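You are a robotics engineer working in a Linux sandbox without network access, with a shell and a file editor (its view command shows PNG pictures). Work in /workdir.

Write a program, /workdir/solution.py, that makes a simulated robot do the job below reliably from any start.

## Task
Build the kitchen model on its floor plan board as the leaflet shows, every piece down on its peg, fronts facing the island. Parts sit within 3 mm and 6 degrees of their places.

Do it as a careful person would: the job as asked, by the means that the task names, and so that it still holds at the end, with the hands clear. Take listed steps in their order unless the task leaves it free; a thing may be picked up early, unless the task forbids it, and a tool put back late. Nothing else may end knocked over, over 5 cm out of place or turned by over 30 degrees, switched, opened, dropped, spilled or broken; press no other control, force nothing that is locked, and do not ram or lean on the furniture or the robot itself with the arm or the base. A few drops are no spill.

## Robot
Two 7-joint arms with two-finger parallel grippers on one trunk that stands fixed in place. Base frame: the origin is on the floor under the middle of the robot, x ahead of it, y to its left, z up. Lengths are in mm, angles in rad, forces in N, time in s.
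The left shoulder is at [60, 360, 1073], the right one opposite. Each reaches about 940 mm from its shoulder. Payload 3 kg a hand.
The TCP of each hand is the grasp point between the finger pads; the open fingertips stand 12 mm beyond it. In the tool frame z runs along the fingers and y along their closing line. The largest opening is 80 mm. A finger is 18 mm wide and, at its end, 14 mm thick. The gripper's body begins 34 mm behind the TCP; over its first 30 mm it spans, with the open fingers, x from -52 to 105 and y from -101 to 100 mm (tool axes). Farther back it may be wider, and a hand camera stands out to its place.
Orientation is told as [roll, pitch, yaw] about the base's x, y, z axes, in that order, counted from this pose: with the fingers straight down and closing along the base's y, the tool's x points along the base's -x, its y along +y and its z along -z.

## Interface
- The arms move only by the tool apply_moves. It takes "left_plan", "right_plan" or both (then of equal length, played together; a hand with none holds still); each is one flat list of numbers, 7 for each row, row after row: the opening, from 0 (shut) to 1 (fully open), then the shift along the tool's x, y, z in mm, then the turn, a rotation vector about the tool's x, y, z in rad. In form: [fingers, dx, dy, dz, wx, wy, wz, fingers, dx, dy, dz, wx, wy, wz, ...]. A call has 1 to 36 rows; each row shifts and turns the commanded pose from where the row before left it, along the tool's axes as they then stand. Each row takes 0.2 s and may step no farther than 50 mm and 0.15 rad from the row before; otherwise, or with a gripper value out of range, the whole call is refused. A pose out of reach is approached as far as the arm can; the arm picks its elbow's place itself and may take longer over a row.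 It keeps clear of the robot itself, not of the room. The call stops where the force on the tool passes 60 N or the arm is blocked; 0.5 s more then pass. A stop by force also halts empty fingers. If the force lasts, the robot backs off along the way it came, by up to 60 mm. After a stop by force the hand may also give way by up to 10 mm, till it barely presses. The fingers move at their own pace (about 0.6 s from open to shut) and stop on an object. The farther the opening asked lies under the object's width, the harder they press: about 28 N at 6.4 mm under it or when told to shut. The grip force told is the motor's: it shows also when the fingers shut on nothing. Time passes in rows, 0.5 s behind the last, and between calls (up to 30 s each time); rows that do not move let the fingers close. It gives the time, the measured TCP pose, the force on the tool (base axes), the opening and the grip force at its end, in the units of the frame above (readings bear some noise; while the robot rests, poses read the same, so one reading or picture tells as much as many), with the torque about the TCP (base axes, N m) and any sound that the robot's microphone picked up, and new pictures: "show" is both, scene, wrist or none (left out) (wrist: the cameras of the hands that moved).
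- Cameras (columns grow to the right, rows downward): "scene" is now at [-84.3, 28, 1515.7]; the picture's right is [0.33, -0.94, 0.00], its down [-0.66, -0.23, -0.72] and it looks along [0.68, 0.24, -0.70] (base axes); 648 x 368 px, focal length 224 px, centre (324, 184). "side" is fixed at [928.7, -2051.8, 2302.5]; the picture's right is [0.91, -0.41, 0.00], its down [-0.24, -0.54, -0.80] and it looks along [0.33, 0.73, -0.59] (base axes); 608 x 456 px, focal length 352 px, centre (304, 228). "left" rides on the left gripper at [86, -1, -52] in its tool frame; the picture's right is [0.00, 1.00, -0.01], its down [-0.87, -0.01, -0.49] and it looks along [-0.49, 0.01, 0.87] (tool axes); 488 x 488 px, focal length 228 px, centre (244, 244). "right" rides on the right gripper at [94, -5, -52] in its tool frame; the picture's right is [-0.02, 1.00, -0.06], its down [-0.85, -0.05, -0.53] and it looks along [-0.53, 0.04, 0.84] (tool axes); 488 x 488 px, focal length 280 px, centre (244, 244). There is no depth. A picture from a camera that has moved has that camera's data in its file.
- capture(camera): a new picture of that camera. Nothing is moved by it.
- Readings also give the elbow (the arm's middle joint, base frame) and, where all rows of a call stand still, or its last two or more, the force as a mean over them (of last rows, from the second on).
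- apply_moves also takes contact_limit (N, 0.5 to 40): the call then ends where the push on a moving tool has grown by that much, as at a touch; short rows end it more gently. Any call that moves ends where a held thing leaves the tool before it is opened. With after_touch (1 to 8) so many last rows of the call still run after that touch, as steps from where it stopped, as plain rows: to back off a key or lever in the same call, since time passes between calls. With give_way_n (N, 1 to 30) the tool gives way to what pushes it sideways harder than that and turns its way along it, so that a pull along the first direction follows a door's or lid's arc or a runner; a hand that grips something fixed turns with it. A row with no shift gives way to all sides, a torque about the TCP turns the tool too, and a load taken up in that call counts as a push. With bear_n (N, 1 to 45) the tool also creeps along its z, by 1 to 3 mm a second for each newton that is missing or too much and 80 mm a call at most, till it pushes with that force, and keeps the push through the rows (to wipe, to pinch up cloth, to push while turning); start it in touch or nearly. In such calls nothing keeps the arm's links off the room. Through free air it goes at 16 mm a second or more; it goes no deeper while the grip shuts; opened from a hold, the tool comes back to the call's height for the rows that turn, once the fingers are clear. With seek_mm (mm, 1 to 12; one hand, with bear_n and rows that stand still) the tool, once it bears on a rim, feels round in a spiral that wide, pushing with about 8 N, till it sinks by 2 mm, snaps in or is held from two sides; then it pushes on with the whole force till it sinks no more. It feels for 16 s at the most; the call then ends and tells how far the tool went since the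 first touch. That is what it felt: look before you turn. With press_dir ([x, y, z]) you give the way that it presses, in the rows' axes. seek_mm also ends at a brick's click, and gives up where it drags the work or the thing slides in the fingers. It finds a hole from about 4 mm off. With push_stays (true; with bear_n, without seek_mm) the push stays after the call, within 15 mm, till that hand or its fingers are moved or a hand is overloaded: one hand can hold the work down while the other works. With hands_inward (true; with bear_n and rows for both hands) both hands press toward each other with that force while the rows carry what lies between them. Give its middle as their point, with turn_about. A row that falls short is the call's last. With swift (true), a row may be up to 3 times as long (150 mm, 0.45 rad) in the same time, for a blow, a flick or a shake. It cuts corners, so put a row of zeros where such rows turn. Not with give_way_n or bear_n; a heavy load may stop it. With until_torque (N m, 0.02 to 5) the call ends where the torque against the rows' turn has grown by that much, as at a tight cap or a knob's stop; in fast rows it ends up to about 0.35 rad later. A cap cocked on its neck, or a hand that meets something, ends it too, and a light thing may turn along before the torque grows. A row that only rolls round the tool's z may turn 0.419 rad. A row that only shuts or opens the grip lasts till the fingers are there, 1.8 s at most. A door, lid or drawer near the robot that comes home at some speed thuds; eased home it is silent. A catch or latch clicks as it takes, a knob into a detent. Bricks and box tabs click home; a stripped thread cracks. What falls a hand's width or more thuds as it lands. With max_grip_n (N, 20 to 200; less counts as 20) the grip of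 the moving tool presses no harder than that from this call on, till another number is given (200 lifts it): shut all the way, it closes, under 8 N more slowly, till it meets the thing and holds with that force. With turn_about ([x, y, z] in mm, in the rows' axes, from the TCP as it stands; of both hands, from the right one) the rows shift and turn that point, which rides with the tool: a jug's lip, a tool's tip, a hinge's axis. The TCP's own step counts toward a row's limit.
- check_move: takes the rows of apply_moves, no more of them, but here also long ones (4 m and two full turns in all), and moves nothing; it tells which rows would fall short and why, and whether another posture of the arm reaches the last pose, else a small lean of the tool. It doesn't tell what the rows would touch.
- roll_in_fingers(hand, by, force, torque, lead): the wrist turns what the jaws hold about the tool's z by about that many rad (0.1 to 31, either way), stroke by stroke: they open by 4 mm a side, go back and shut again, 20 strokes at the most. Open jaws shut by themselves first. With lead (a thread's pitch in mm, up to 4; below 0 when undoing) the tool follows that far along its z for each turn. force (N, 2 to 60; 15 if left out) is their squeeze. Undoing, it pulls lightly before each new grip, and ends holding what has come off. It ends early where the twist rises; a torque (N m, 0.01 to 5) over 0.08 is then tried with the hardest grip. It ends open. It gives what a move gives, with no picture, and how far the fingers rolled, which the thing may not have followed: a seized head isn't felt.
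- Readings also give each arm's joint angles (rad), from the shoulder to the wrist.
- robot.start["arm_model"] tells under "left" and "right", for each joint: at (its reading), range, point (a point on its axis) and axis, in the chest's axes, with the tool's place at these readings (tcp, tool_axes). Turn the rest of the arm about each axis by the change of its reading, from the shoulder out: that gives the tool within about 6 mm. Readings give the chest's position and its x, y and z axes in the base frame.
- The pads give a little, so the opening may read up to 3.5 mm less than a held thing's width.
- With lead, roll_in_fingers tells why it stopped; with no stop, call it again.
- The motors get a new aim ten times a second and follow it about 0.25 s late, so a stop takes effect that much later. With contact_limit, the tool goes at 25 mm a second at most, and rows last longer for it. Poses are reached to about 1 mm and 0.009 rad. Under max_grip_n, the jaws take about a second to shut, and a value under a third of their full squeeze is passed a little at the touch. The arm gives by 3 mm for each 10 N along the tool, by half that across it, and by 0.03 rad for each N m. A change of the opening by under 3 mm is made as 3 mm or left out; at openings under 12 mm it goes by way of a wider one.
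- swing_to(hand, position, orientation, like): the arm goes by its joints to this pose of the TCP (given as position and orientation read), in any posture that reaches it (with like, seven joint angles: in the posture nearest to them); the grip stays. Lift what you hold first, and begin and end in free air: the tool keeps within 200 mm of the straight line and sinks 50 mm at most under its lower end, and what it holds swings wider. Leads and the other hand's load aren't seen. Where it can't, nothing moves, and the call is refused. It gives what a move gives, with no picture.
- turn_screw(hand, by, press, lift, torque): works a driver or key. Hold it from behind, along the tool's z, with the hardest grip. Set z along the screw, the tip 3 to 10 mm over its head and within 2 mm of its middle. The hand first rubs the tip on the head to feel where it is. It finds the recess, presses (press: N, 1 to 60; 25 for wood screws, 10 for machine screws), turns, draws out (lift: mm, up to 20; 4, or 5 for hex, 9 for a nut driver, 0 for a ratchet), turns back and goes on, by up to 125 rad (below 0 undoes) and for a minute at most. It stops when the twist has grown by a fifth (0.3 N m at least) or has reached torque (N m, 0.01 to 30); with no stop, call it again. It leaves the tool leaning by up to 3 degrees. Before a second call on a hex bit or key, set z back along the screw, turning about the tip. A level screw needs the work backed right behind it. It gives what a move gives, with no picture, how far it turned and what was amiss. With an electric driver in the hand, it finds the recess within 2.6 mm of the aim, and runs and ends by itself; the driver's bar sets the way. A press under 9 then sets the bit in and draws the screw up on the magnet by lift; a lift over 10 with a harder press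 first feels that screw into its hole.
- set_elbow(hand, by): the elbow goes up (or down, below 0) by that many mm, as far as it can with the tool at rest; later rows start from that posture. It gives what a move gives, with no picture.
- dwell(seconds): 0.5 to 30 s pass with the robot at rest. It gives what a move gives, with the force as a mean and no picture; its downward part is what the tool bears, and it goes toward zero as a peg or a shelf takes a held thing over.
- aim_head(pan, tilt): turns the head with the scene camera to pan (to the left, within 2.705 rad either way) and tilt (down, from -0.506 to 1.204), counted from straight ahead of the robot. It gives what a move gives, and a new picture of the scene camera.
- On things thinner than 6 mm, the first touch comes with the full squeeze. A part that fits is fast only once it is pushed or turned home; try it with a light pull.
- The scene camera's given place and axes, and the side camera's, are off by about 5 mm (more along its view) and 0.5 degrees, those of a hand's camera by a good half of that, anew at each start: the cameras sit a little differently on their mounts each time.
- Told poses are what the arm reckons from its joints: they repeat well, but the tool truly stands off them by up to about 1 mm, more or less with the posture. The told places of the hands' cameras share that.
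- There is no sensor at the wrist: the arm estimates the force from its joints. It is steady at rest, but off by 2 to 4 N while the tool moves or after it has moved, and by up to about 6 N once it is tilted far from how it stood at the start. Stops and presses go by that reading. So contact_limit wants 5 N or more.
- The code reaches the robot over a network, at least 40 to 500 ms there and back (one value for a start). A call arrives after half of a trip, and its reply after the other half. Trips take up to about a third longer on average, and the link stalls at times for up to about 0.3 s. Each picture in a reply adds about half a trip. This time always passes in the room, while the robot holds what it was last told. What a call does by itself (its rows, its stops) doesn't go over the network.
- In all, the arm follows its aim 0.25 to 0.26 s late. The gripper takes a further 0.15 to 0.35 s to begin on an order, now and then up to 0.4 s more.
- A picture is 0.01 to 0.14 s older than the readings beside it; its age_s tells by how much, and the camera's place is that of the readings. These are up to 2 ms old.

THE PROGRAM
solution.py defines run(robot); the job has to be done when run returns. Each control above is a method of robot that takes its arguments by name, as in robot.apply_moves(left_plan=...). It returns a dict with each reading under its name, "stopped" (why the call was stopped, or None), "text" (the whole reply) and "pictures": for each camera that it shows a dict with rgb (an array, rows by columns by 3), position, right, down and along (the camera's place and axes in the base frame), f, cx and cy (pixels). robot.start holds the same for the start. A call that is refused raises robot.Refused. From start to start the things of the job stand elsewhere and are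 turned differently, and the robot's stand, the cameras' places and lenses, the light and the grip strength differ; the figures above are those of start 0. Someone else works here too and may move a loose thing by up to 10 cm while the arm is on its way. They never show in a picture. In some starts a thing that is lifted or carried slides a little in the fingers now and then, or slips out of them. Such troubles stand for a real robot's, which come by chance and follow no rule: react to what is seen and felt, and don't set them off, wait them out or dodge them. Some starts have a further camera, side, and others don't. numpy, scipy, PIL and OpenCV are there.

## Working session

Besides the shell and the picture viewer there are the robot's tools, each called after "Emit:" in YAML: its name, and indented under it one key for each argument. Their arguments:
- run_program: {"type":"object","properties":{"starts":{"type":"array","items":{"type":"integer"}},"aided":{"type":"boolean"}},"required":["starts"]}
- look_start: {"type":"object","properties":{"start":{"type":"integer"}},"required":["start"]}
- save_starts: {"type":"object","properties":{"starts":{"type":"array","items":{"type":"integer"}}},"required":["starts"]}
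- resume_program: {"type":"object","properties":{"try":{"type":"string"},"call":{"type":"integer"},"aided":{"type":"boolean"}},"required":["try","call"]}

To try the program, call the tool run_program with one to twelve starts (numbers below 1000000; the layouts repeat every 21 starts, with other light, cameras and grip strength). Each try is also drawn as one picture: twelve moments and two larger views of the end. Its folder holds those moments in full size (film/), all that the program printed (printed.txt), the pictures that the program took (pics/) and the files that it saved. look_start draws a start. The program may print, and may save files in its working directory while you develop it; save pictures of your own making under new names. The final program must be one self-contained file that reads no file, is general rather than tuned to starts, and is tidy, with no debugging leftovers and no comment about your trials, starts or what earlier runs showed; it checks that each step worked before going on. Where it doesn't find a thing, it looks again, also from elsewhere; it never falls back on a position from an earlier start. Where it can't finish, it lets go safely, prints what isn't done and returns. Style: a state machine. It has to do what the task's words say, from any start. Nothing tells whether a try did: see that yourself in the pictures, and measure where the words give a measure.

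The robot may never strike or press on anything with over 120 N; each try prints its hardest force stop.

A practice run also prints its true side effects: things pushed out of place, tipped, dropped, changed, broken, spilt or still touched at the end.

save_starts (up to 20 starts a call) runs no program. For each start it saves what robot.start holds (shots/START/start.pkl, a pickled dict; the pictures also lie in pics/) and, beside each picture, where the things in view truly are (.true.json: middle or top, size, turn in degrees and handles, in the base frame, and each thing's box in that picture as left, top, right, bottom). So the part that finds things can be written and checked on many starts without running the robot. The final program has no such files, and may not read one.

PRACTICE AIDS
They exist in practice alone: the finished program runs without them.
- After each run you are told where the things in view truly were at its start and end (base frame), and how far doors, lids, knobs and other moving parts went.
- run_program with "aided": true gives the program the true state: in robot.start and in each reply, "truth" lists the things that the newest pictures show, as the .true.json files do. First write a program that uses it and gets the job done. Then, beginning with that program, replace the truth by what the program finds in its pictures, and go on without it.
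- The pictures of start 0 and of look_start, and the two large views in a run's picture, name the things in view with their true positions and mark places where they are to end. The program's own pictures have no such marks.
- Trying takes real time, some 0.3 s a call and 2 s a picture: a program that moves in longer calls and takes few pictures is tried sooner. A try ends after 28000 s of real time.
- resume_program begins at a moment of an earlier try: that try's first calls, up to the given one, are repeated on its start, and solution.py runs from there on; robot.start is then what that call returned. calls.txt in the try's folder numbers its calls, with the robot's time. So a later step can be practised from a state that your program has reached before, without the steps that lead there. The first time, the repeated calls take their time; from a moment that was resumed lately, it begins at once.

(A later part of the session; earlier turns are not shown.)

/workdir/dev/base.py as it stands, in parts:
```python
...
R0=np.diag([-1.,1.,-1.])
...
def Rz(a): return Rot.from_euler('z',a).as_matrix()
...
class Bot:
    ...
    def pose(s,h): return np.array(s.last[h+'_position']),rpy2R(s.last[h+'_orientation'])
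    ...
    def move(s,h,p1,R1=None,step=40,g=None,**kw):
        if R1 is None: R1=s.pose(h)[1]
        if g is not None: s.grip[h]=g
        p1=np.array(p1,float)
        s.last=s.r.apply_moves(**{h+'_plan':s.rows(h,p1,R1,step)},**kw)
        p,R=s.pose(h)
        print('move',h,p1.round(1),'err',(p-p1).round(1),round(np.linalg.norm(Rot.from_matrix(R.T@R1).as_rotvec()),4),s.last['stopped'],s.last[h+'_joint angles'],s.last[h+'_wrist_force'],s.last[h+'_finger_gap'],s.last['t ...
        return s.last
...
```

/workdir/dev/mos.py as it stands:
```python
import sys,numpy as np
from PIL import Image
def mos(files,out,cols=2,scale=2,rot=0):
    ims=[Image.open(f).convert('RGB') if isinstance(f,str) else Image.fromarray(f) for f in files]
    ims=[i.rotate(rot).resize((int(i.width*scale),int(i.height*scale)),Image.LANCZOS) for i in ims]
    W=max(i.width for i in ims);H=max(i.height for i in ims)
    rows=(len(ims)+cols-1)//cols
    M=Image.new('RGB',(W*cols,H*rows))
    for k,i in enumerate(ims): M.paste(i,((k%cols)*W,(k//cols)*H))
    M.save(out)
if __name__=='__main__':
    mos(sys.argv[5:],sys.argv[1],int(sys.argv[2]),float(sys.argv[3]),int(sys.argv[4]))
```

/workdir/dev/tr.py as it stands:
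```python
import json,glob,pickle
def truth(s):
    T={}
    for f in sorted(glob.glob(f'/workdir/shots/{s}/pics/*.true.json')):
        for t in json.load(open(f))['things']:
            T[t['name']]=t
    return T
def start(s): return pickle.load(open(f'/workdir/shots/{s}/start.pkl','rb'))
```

View /tmp/a.png

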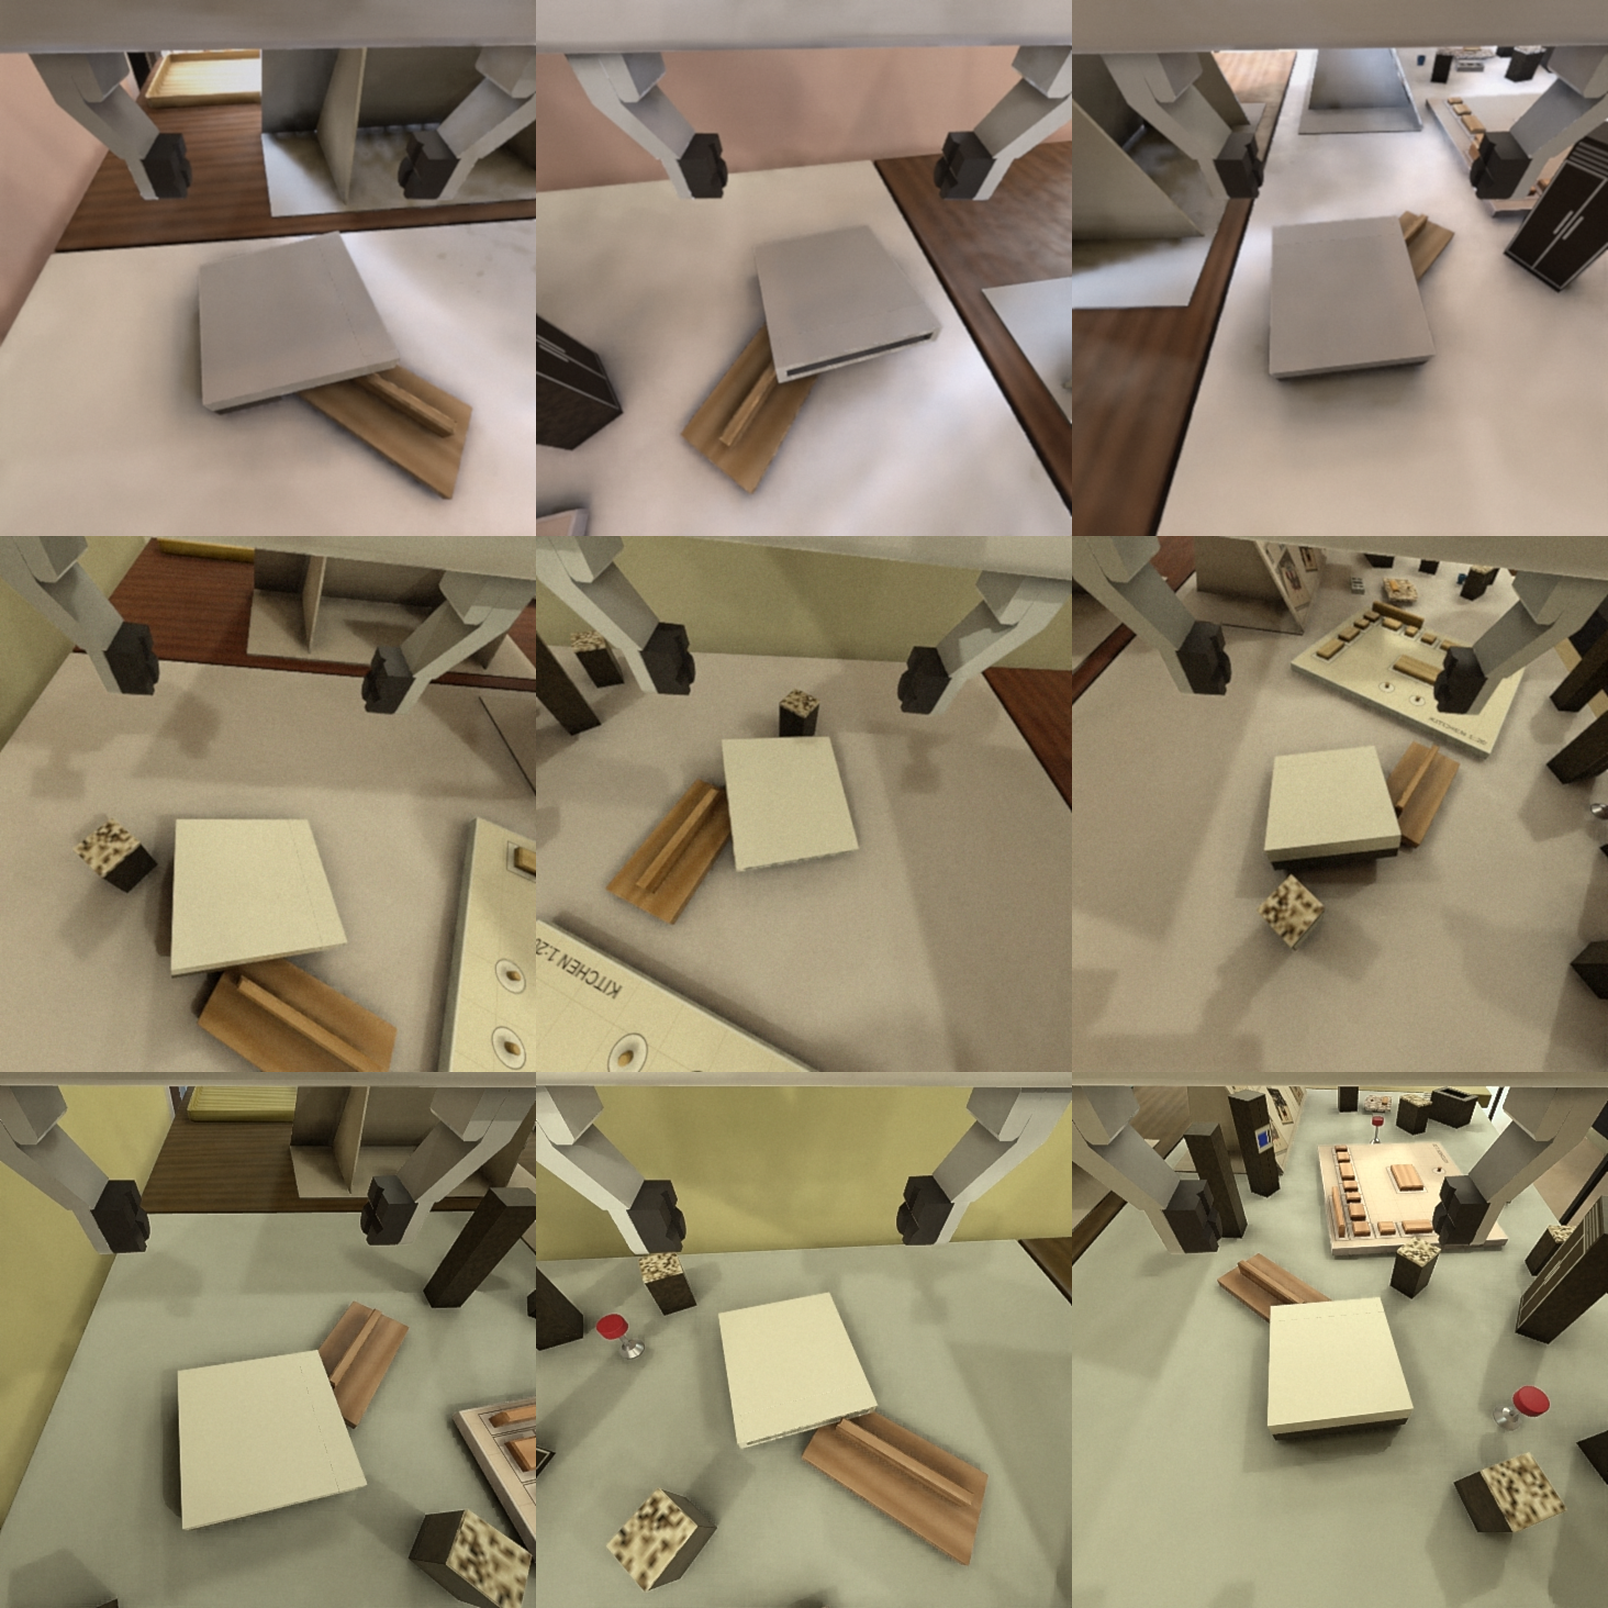

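View /tmp/b.png

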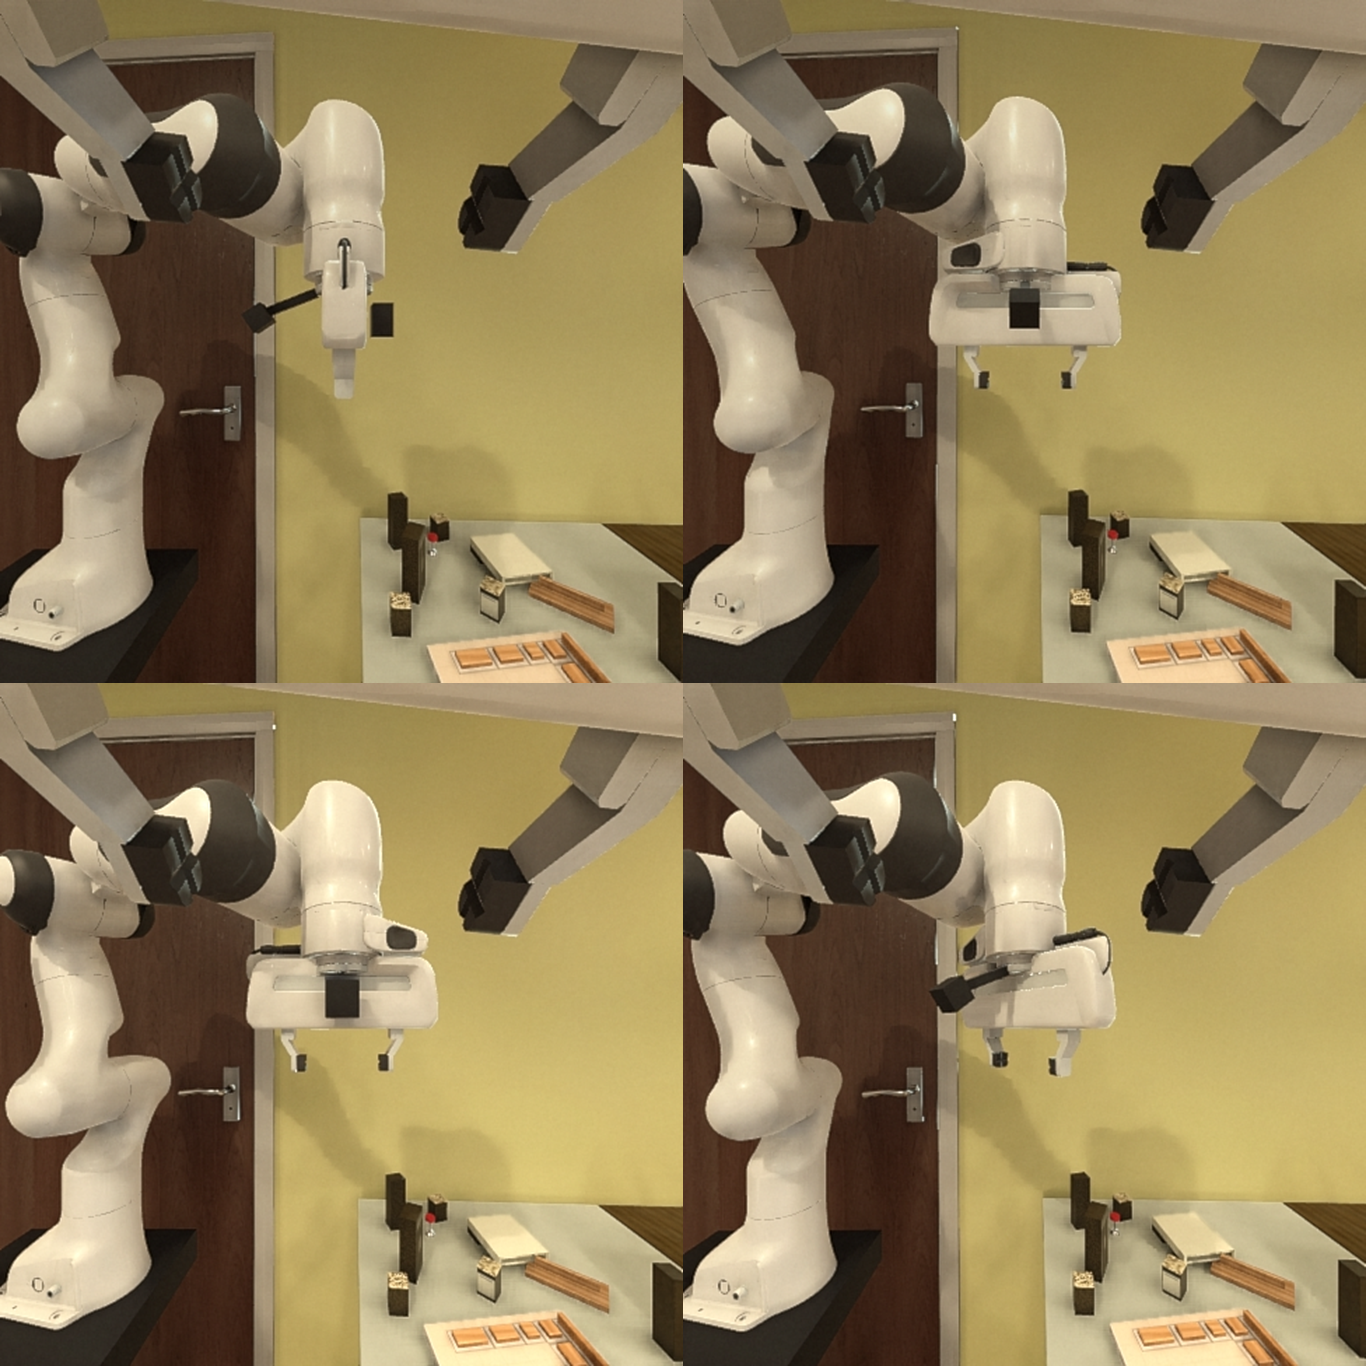

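```bash
cd /workdir
cd dev; python3 -c "
import pickle,numpy as np,cv2
from mos import mos
L=pickle.load(open('../runs/005_start14/log.pkl','rb'))
out=[]
for i,ax in ((7,0),(8,1)):
    l=L[i];c=l['pic'];p,R=l['L']
    k=3
    a=np.arange(-140*k,140*k)/k; z=np.arange(-320*k,30*k)/k
    A,Z=np.meshgrid(a,z)
    P=np.zeros(A.shape+(3,));P[...,ax]=A;P[...,2]=Z
    W=P@R.T+p-c['position']
    u=c['cx']-.5+c['f']*(W@c['right'])/(W@c['along']);v=c['cy']-.5+c['f']*(W@c['down'])/(W@c['along'])
    im=cv2.remap(c['rgb'],u.astype('f4'),v.astype('f4'),cv2.INTER_CUBIC)
    for t in range(-140,140,20):
        cv2.line(im,((t+140)*k,0),((t+140)*k,2000),(0,0,255),1);cv2.putText(im,str(t),((t+140)*k,12),0,.4,(255,255,255))
    for t in range(-320,30,20):
        cv2.line(im,(0,(t+320)*k),(2000,(t+320)*k),(0,0,255),1);cv2.putText(im,str(t),(0,(t+320)*k),0,.4,(255,255,255))
    out.append(im)
mos(out,'/tmp/a.png',2,.9,0)
"
```

```text
(no output)
```

View /tmp/a.png

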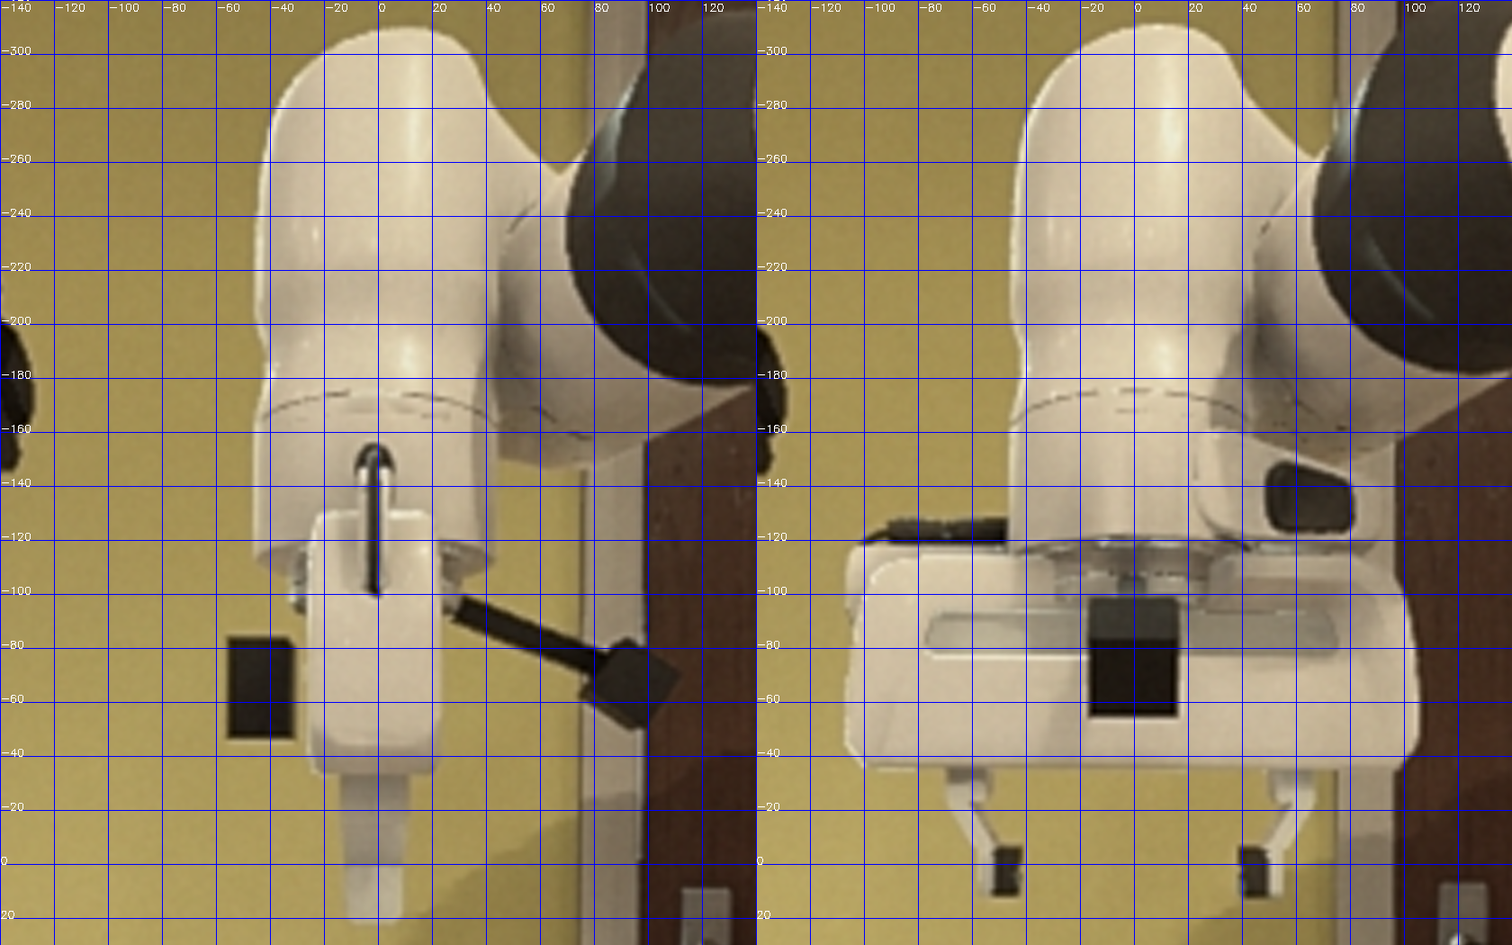

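```bash
cd /workdir
cd dev; cat > ld.py <<'E'
import json,numpy as np,cv2
def load(path):
    c=json.load(open(path+'.json')); c={k:(np.array(v) if isinstance(v,list) else v) for k,v in c.items()}
    c['rgb']=cv2.imread(path+'.png')[...,::-1].copy(); return c
def proj(c,P):
    W=P-c['position'];z=W@c['along']
    return c['cx']-.5+c['f']*(W@c['right'])/z,c['cy']-.5+c['f']*(W@c['down'])/z
E
python3 -c "
from ld import *
from base import *
c=load('../runs/004_start12/pics/019_left')
k=5;s=292/270
X,Y=np.meshgrid(np.arange(-145*k,145*k)/k,-np.arange(-115*k,115*k)/k)
P=np.stack([X,Y,0*X+8],-1)*s@Rz(np.radians(-82)).T+[488,100,739.4]
u,v=proj(c,P)
im=cv2.remap(c['rgb'],u.astype('f4'),v.astype('f4'),cv2.INTER_CUBIC)
for t in range(-140,141,20):
    cv2.line(im,((t+145)*k,0),((t+145)*k,2000),(0,0,255),1);cv2.putText(im,str(t),((t+145)*k,12),0,.4,(255,255,255))
for t in range(-100,101,20):
    cv2.line(im,(0,(115-t)*k),(2000,(115-t)*k),(0,0,255),1);cv2.putText(im,str(t),(0,(115-t)*k),0,.4,(255,255,255))
cv2.imwrite('/tmp/a.png',im[...,::-1])
"
```

```text
(no output)
```

View /tmp/a.png

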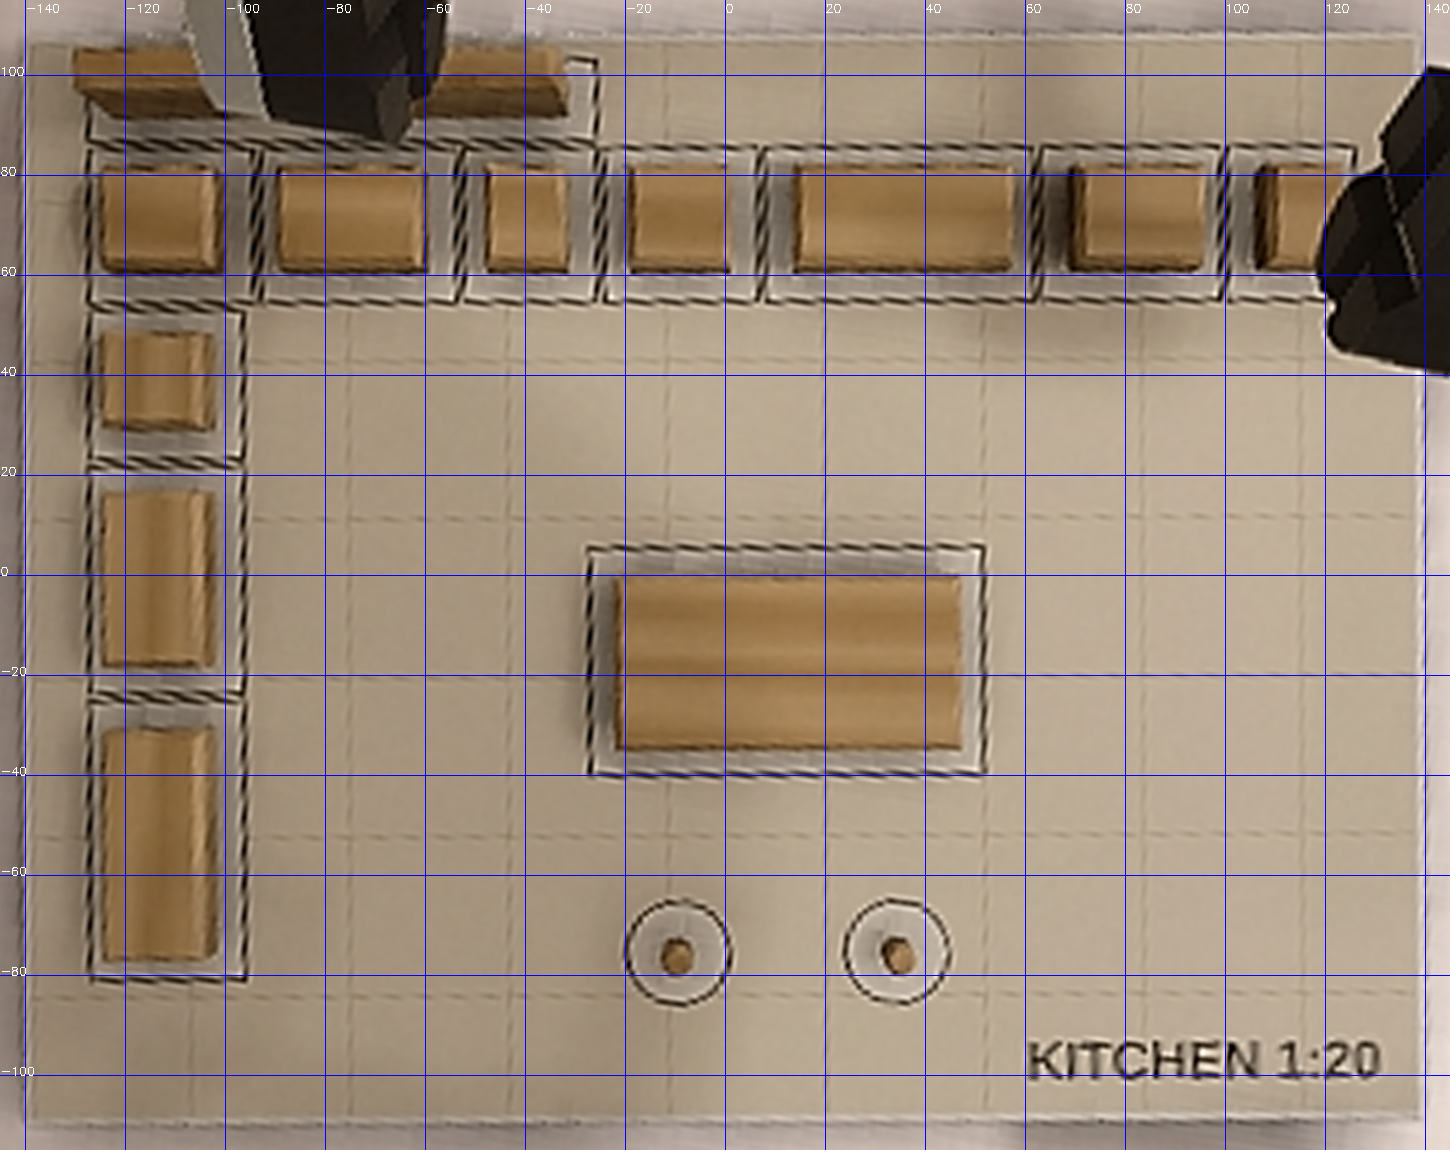

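```bash
cd /workdir/dev; cat base.py > ../solution.py; cat >> ../solution.py <<'E'
import sys
def run(robot):
    sys.stdout=open('log.txt','w')
    b=Bot(robot)
    log=[]
    def rec(h):
        r=robot.capture(camera=h); b.last=r if 'left_position' in r else b.last
        log.append(dict(h=h,pic=r['pictures'][h],pose=b.pose(h),q=b.last[h+'_joint angles']))
        return r
    h='left'
    b.move('right',[420,-330,1100])
    b.move(h,[500,200,950],R0)
    p0,Rr=b.pose(h); cmd=np.zeros(6)
    def step(d,n=1,**kw):
        nonlocal cmd
        cmd=cmd+np.array(d)*n
        b.last=robot.apply_moves(left_plan=[1.,*map(float,d)]*n,**kw)
        p,R=b.pose(h)
        m=np.r_[Rr.T@(p-p0),Rot.from_matrix(Rr.T@R).as_rotvec()]
        print(d,n,'err',((m-cmd)*[1,1,1,1000,1000,1000]).round(1),b.last['left_wrist_force'])
    for i in range(3): step([0,0,0,0,0,0])
    for i in range(5): step([.3,0,0,0,0,0])
    for i in range(5): step([0,-.5,0,0,0,0])
    for i in range(3): step([0,0,0,.002,0,0])
    for i in range(3): step([0,0,2,0,0,0],5)
    for i in range(3): step([0,0,-10,0,0,0],1)
    for i in range(3): step([0,0,10,0,0,0],1,contact_limit=8)
    b.last=robot.dwell(seconds=1); step([0,0,0,0,0,0])
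    print(robot.check_move(left_plan=[1,-600,0,0,0,0,0]))
    print(robot.check_move(left_plan=[1,-60,0,0,0,0,0]))
    c=np.array([488,100,0])
    for h,yaws in (('left',(0,.8,1.6,2.2,1.1,0,-.8,-1.6,-2.4,-1.2)),('right',(0,.8,1.6,.8,0,-.8,-1.6,-2.4,-1.2))):
        for i,yaw in enumerate(yaws):
            b.move(h,c+Rz(yaw)@[-20 if i%2 else 10,0,0]+[0,0,(900,960,930)[i%3]],Rz(yaw)@Rot.from_euler('y',(0,.3,-.2)[i%3]).as_matrix()@R0)
            r=rec(h)
        b.move(h,[420,330 if h=='left' else -330,1100],R0)
    print(r.keys())
    pickle.dump(log,open('log.pkl','wb'))
    sys.stdout.flush()
E
```

```text
(no output)
```

Emit:
run_program:
  starts: [12]
  aided: true

```text
start 12: the program ran to its end; ended at 81 s after 71 calls; force stops 0; side effects: none; picture: runs/006_start12/film.png
truly, at the start (base frame, mm): floor plan board middle [488.0, 100.0, 755.0], turned -82.0 degrees; corner block middle [481.0, 315.0, 764.0], turned 148.0 degrees; narrow cabinet block middle [448.0, -328.0, 764.0], turned -87.0 degrees; drawer block middle [398.0, 392.0, 764.0], turned 32.0 degrees; dishwasher block middle [452.0, -248.0, 764.0], turned -21.0 degrees; sink block middle [283.0, 263.0, 764.0], turned 179.0 degrees; wide cabinet block middle [347.0, -40.0, 764.0], turned -81.0 degrees; microwave block middle [690.0, 296.0, 798.0], turned -141.0 degrees; fridge block middle [534.0, 430.0, 798.0], turned 1.0 degrees; oven block middle [288.0, 379.0, 798.0], turned -135.0 degrees; pantry block middle [364.0, 331.0, 798.0], turned 34.0 degrees; cupboard wall block middle [657.0, 194.0, 798.0], turned -30.0 degrees; island block middle [295.0, 94.0, 763.0], turned -134.0 degrees; model island slab middle [526.0, -175.0, 748.0], turned 115.0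 degrees; hob block middle [507.0, -284.0, 744.0], turned -82.0 degrees; model bowl piece middle [379.0, -185.0, 748.0], turned 123.0 degrees
truly, at the end (base frame, mm): floor plan board middle [488.0, 100.0, 755.0], turned -82.0 degrees; corner block middle [481.0, 315.0, 764.0], turned 148.0 degrees; narrow cabinet block middle [448.0, -328.0, 764.0], turned -87.0 degrees; drawer block middle [398.0, 392.0, 764.0], turned 32.0 degrees; dishwasher block middle [452.0, -248.0, 764.0], turned -21.0 degrees; sink block middle [283.0, 263.0, 764.0], turned 179.0 degrees; wide cabinet block middle [347.0, -40.0, 764.0], turned -81.0 degrees; microwave block middle [690.0, 296.0, 798.0], turned -141.0 degrees; fridge block middle [534.0, 430.0, 798.0], turned 1.0 degrees; oven block middle [288.0, 379.0, 798.0], turned -135.0 degrees; pantry block middle [364.0, 331.0, 798.0], turned 34.0 degrees; cupboard wall block middle [657.0, 194.0, 798.0], turned -30.0 degrees; island block middle [295.0, 94.0, 763.0], turned -134.0 degrees; model island slab middle [526.0, -175.0, 748.0], turned 115.0 degrees; hob block middle [507.0, -284.0, 744.0], turned -82.0 degrees; model bowl piece middle [379.0, -185.0, 748.0], turned 123.0 degrees
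```

```bash
cd /workdir/runs; d=$(ls -d * | tail -1); echo $d; cut -c1-330 $d/log.txt | grep -v '^move'
```

```text
006_start12
[0, 0, 0, 0, 0, 0] 1 err [-0.7 -0.2  0.3  2.   2.   0. ] [-0.9, 0.8, -1.3]
[0, 0, 0, 0, 0, 0] 1 err [-0.7 -0.2  0.3  2.   2.   0. ] [-1.0, 0.7, -1.4]
[0, 0, 0, 0, 0, 0] 1 err [-0.7 -0.2  0.3  2.   2.   0. ] [-0.8, 0.8, -1.3]
[0.3, 0, 0, 0, 0, 0] 1 err [-1.  -0.2  0.3  2.   2.   0. ] [-1.0, 0.8, -1.3]
[0.3, 0, 0, 0, 0, 0] 1 err [-0.2 -0.4  0.4  2.   2.   0. ] [-0.2, 0.9, -0.6]
[0.3, 0, 0, 0, 0, 0] 1 err [-0.5 -0.3  0.3  2.   2.   0. ] [-0.3, 1.0, -0.7]
[0.3, 0, 0, 0, 0, 0] 1 err [-0.7 -0.4  0.3  2.   2.   0. ] [-0.1, 0.9, -0.7]
[0.3, 0, 0, 0, 0, 0] 1 err [-1.1 -0.3  0.3  2.   2.   0. ] [-0.2, 1.0, -0.6]
[0, -0.5, 0, 0, 0, 0] 1 err [-1.   0.1  0.3  2.   2.   0. ] [-0.3, 1.0, -0.6]
[0, -0.5, 0, 0, 0, 0] 1 err [ 0.  -0.5  0.3  2.   2.   0. ] [0.2, 2.1, -0.2]
[0, -0.5, 0, 0, 0, 0] 1 err [0.  0.1 0.3 2.  2.  0. ] [0.3, 2.0, -0.2]
[0, -0.5, 0, 0, 0, 0] 1 err [-0.3 -0.2  0.2  2.   2.   0. ] [-0.1, 1.8, 0.5]
[0, -0.5, 0, 0, 0, 0] 1 err [-0.2  0.4  0.3  2.   2.   0. ] [-0.1, 1.8, 0.4]
[0, 0, 0, 0.002, 0, 0] 1 err [-0.3  0.4  0.2 -0.   2.   0. ] [-0.2, 1.8, 0.4]
[0, 0, 0, 0.002, 0, 0] 1 err [-0.3  0.4  0.3 -2.   2.   0. ] [-0.2, 1.7, 0.5]
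[0, 0, 0, 0.002, 0, 0] 1 err [-0.1 -0.6  0.3  5.   2.  -0. ] [0.5, 1.6, 1.4]
[0, 0, 2, 0, 0, 0] 5 err [-0.5 -0.6  0.3  5.   2.  -0. ] [0.0, 0.4, 0.6]
[0, 0, 2, 0, 0, 0] 5 err [-0.8 -0.8  0.1  5.   2.  -0. ] [-0.2, 1.7, 0.7]
[0, 0, 2, 0, 0, 0] 5 err [-0.2 -0.9  0.6  5.   2.  -0. ] [-0.1, 0.0, 1.0]
[0, 0, -10, 0, 0, 0] 1 err [-0.2 -0.4 -0.3  5.  -0.   0. ] [-0.5, -0.5, -1.3]
[0, 0, -10, 0, 0, 0] 1 err [-0.1 -0.6 -0.1  5.   2.  -0. ] [-0.7, -1.7, -1.5]
[0, 0, -10, 0, 0, 0] 1 err [-0.1 -0.4 -0.   5.   2.  -0. ] [0.7, 1.8, -1.5]
[0, 0, 10, 0, 0, 0] 1 err [-0.4 -0.6  0.6  5.   2.  -0. ] [0.7, 1.2, 0.5]
[0, 0, 10, 0, 0, 0] 1 err [-0.5 -0.6  0.6  5.   2.  -0. ] [-1.5, 0.5, 2.3]
[0, 0, 10, 0, 0, 0] 1 err [-0.2 -0.6  0.6  5.   2.  -0. ] [0.2, -0.1, 1.6]
[0, 0, 0, 0, 0, 0] 1 err [-0.2 -0.6  0.4  5.   2.  -0. ] [0.4, -0.2, 1.5]
{'stopped': None, 'text': 'left hand would fall short: row 1 (row 1: the arm is stretched; short by 250.0 mm and 0.0 rad; no clear posture reaches the last pose from here)', 'left hand would fall short': 'row 1 (row 1: the arm is stretched; short by 250.0 mm and 0.0 rad; no clear posture reaches the last pose from here)', 'truth
{'stopped': None, 'text': 'every row is in reach', 'every row is in reach': '', 'truth': [{'name': 'floor plan board', 'centre': [488.0, 100.0, 755.0], 'size': [292.0, 227.0, 30.0], 'yaw': -82.0, 'tilt': 0, 'foot_top_z': [739.0, 770.0]}, {'name': 'corner block', 'centre': [481.0, 315.0, 764.0], 'size': [35.0, 32.0, 50.0], 'yaw':
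dict_keys(['stopped', 'text', 'taken', 'truth', 'pictures'])
```

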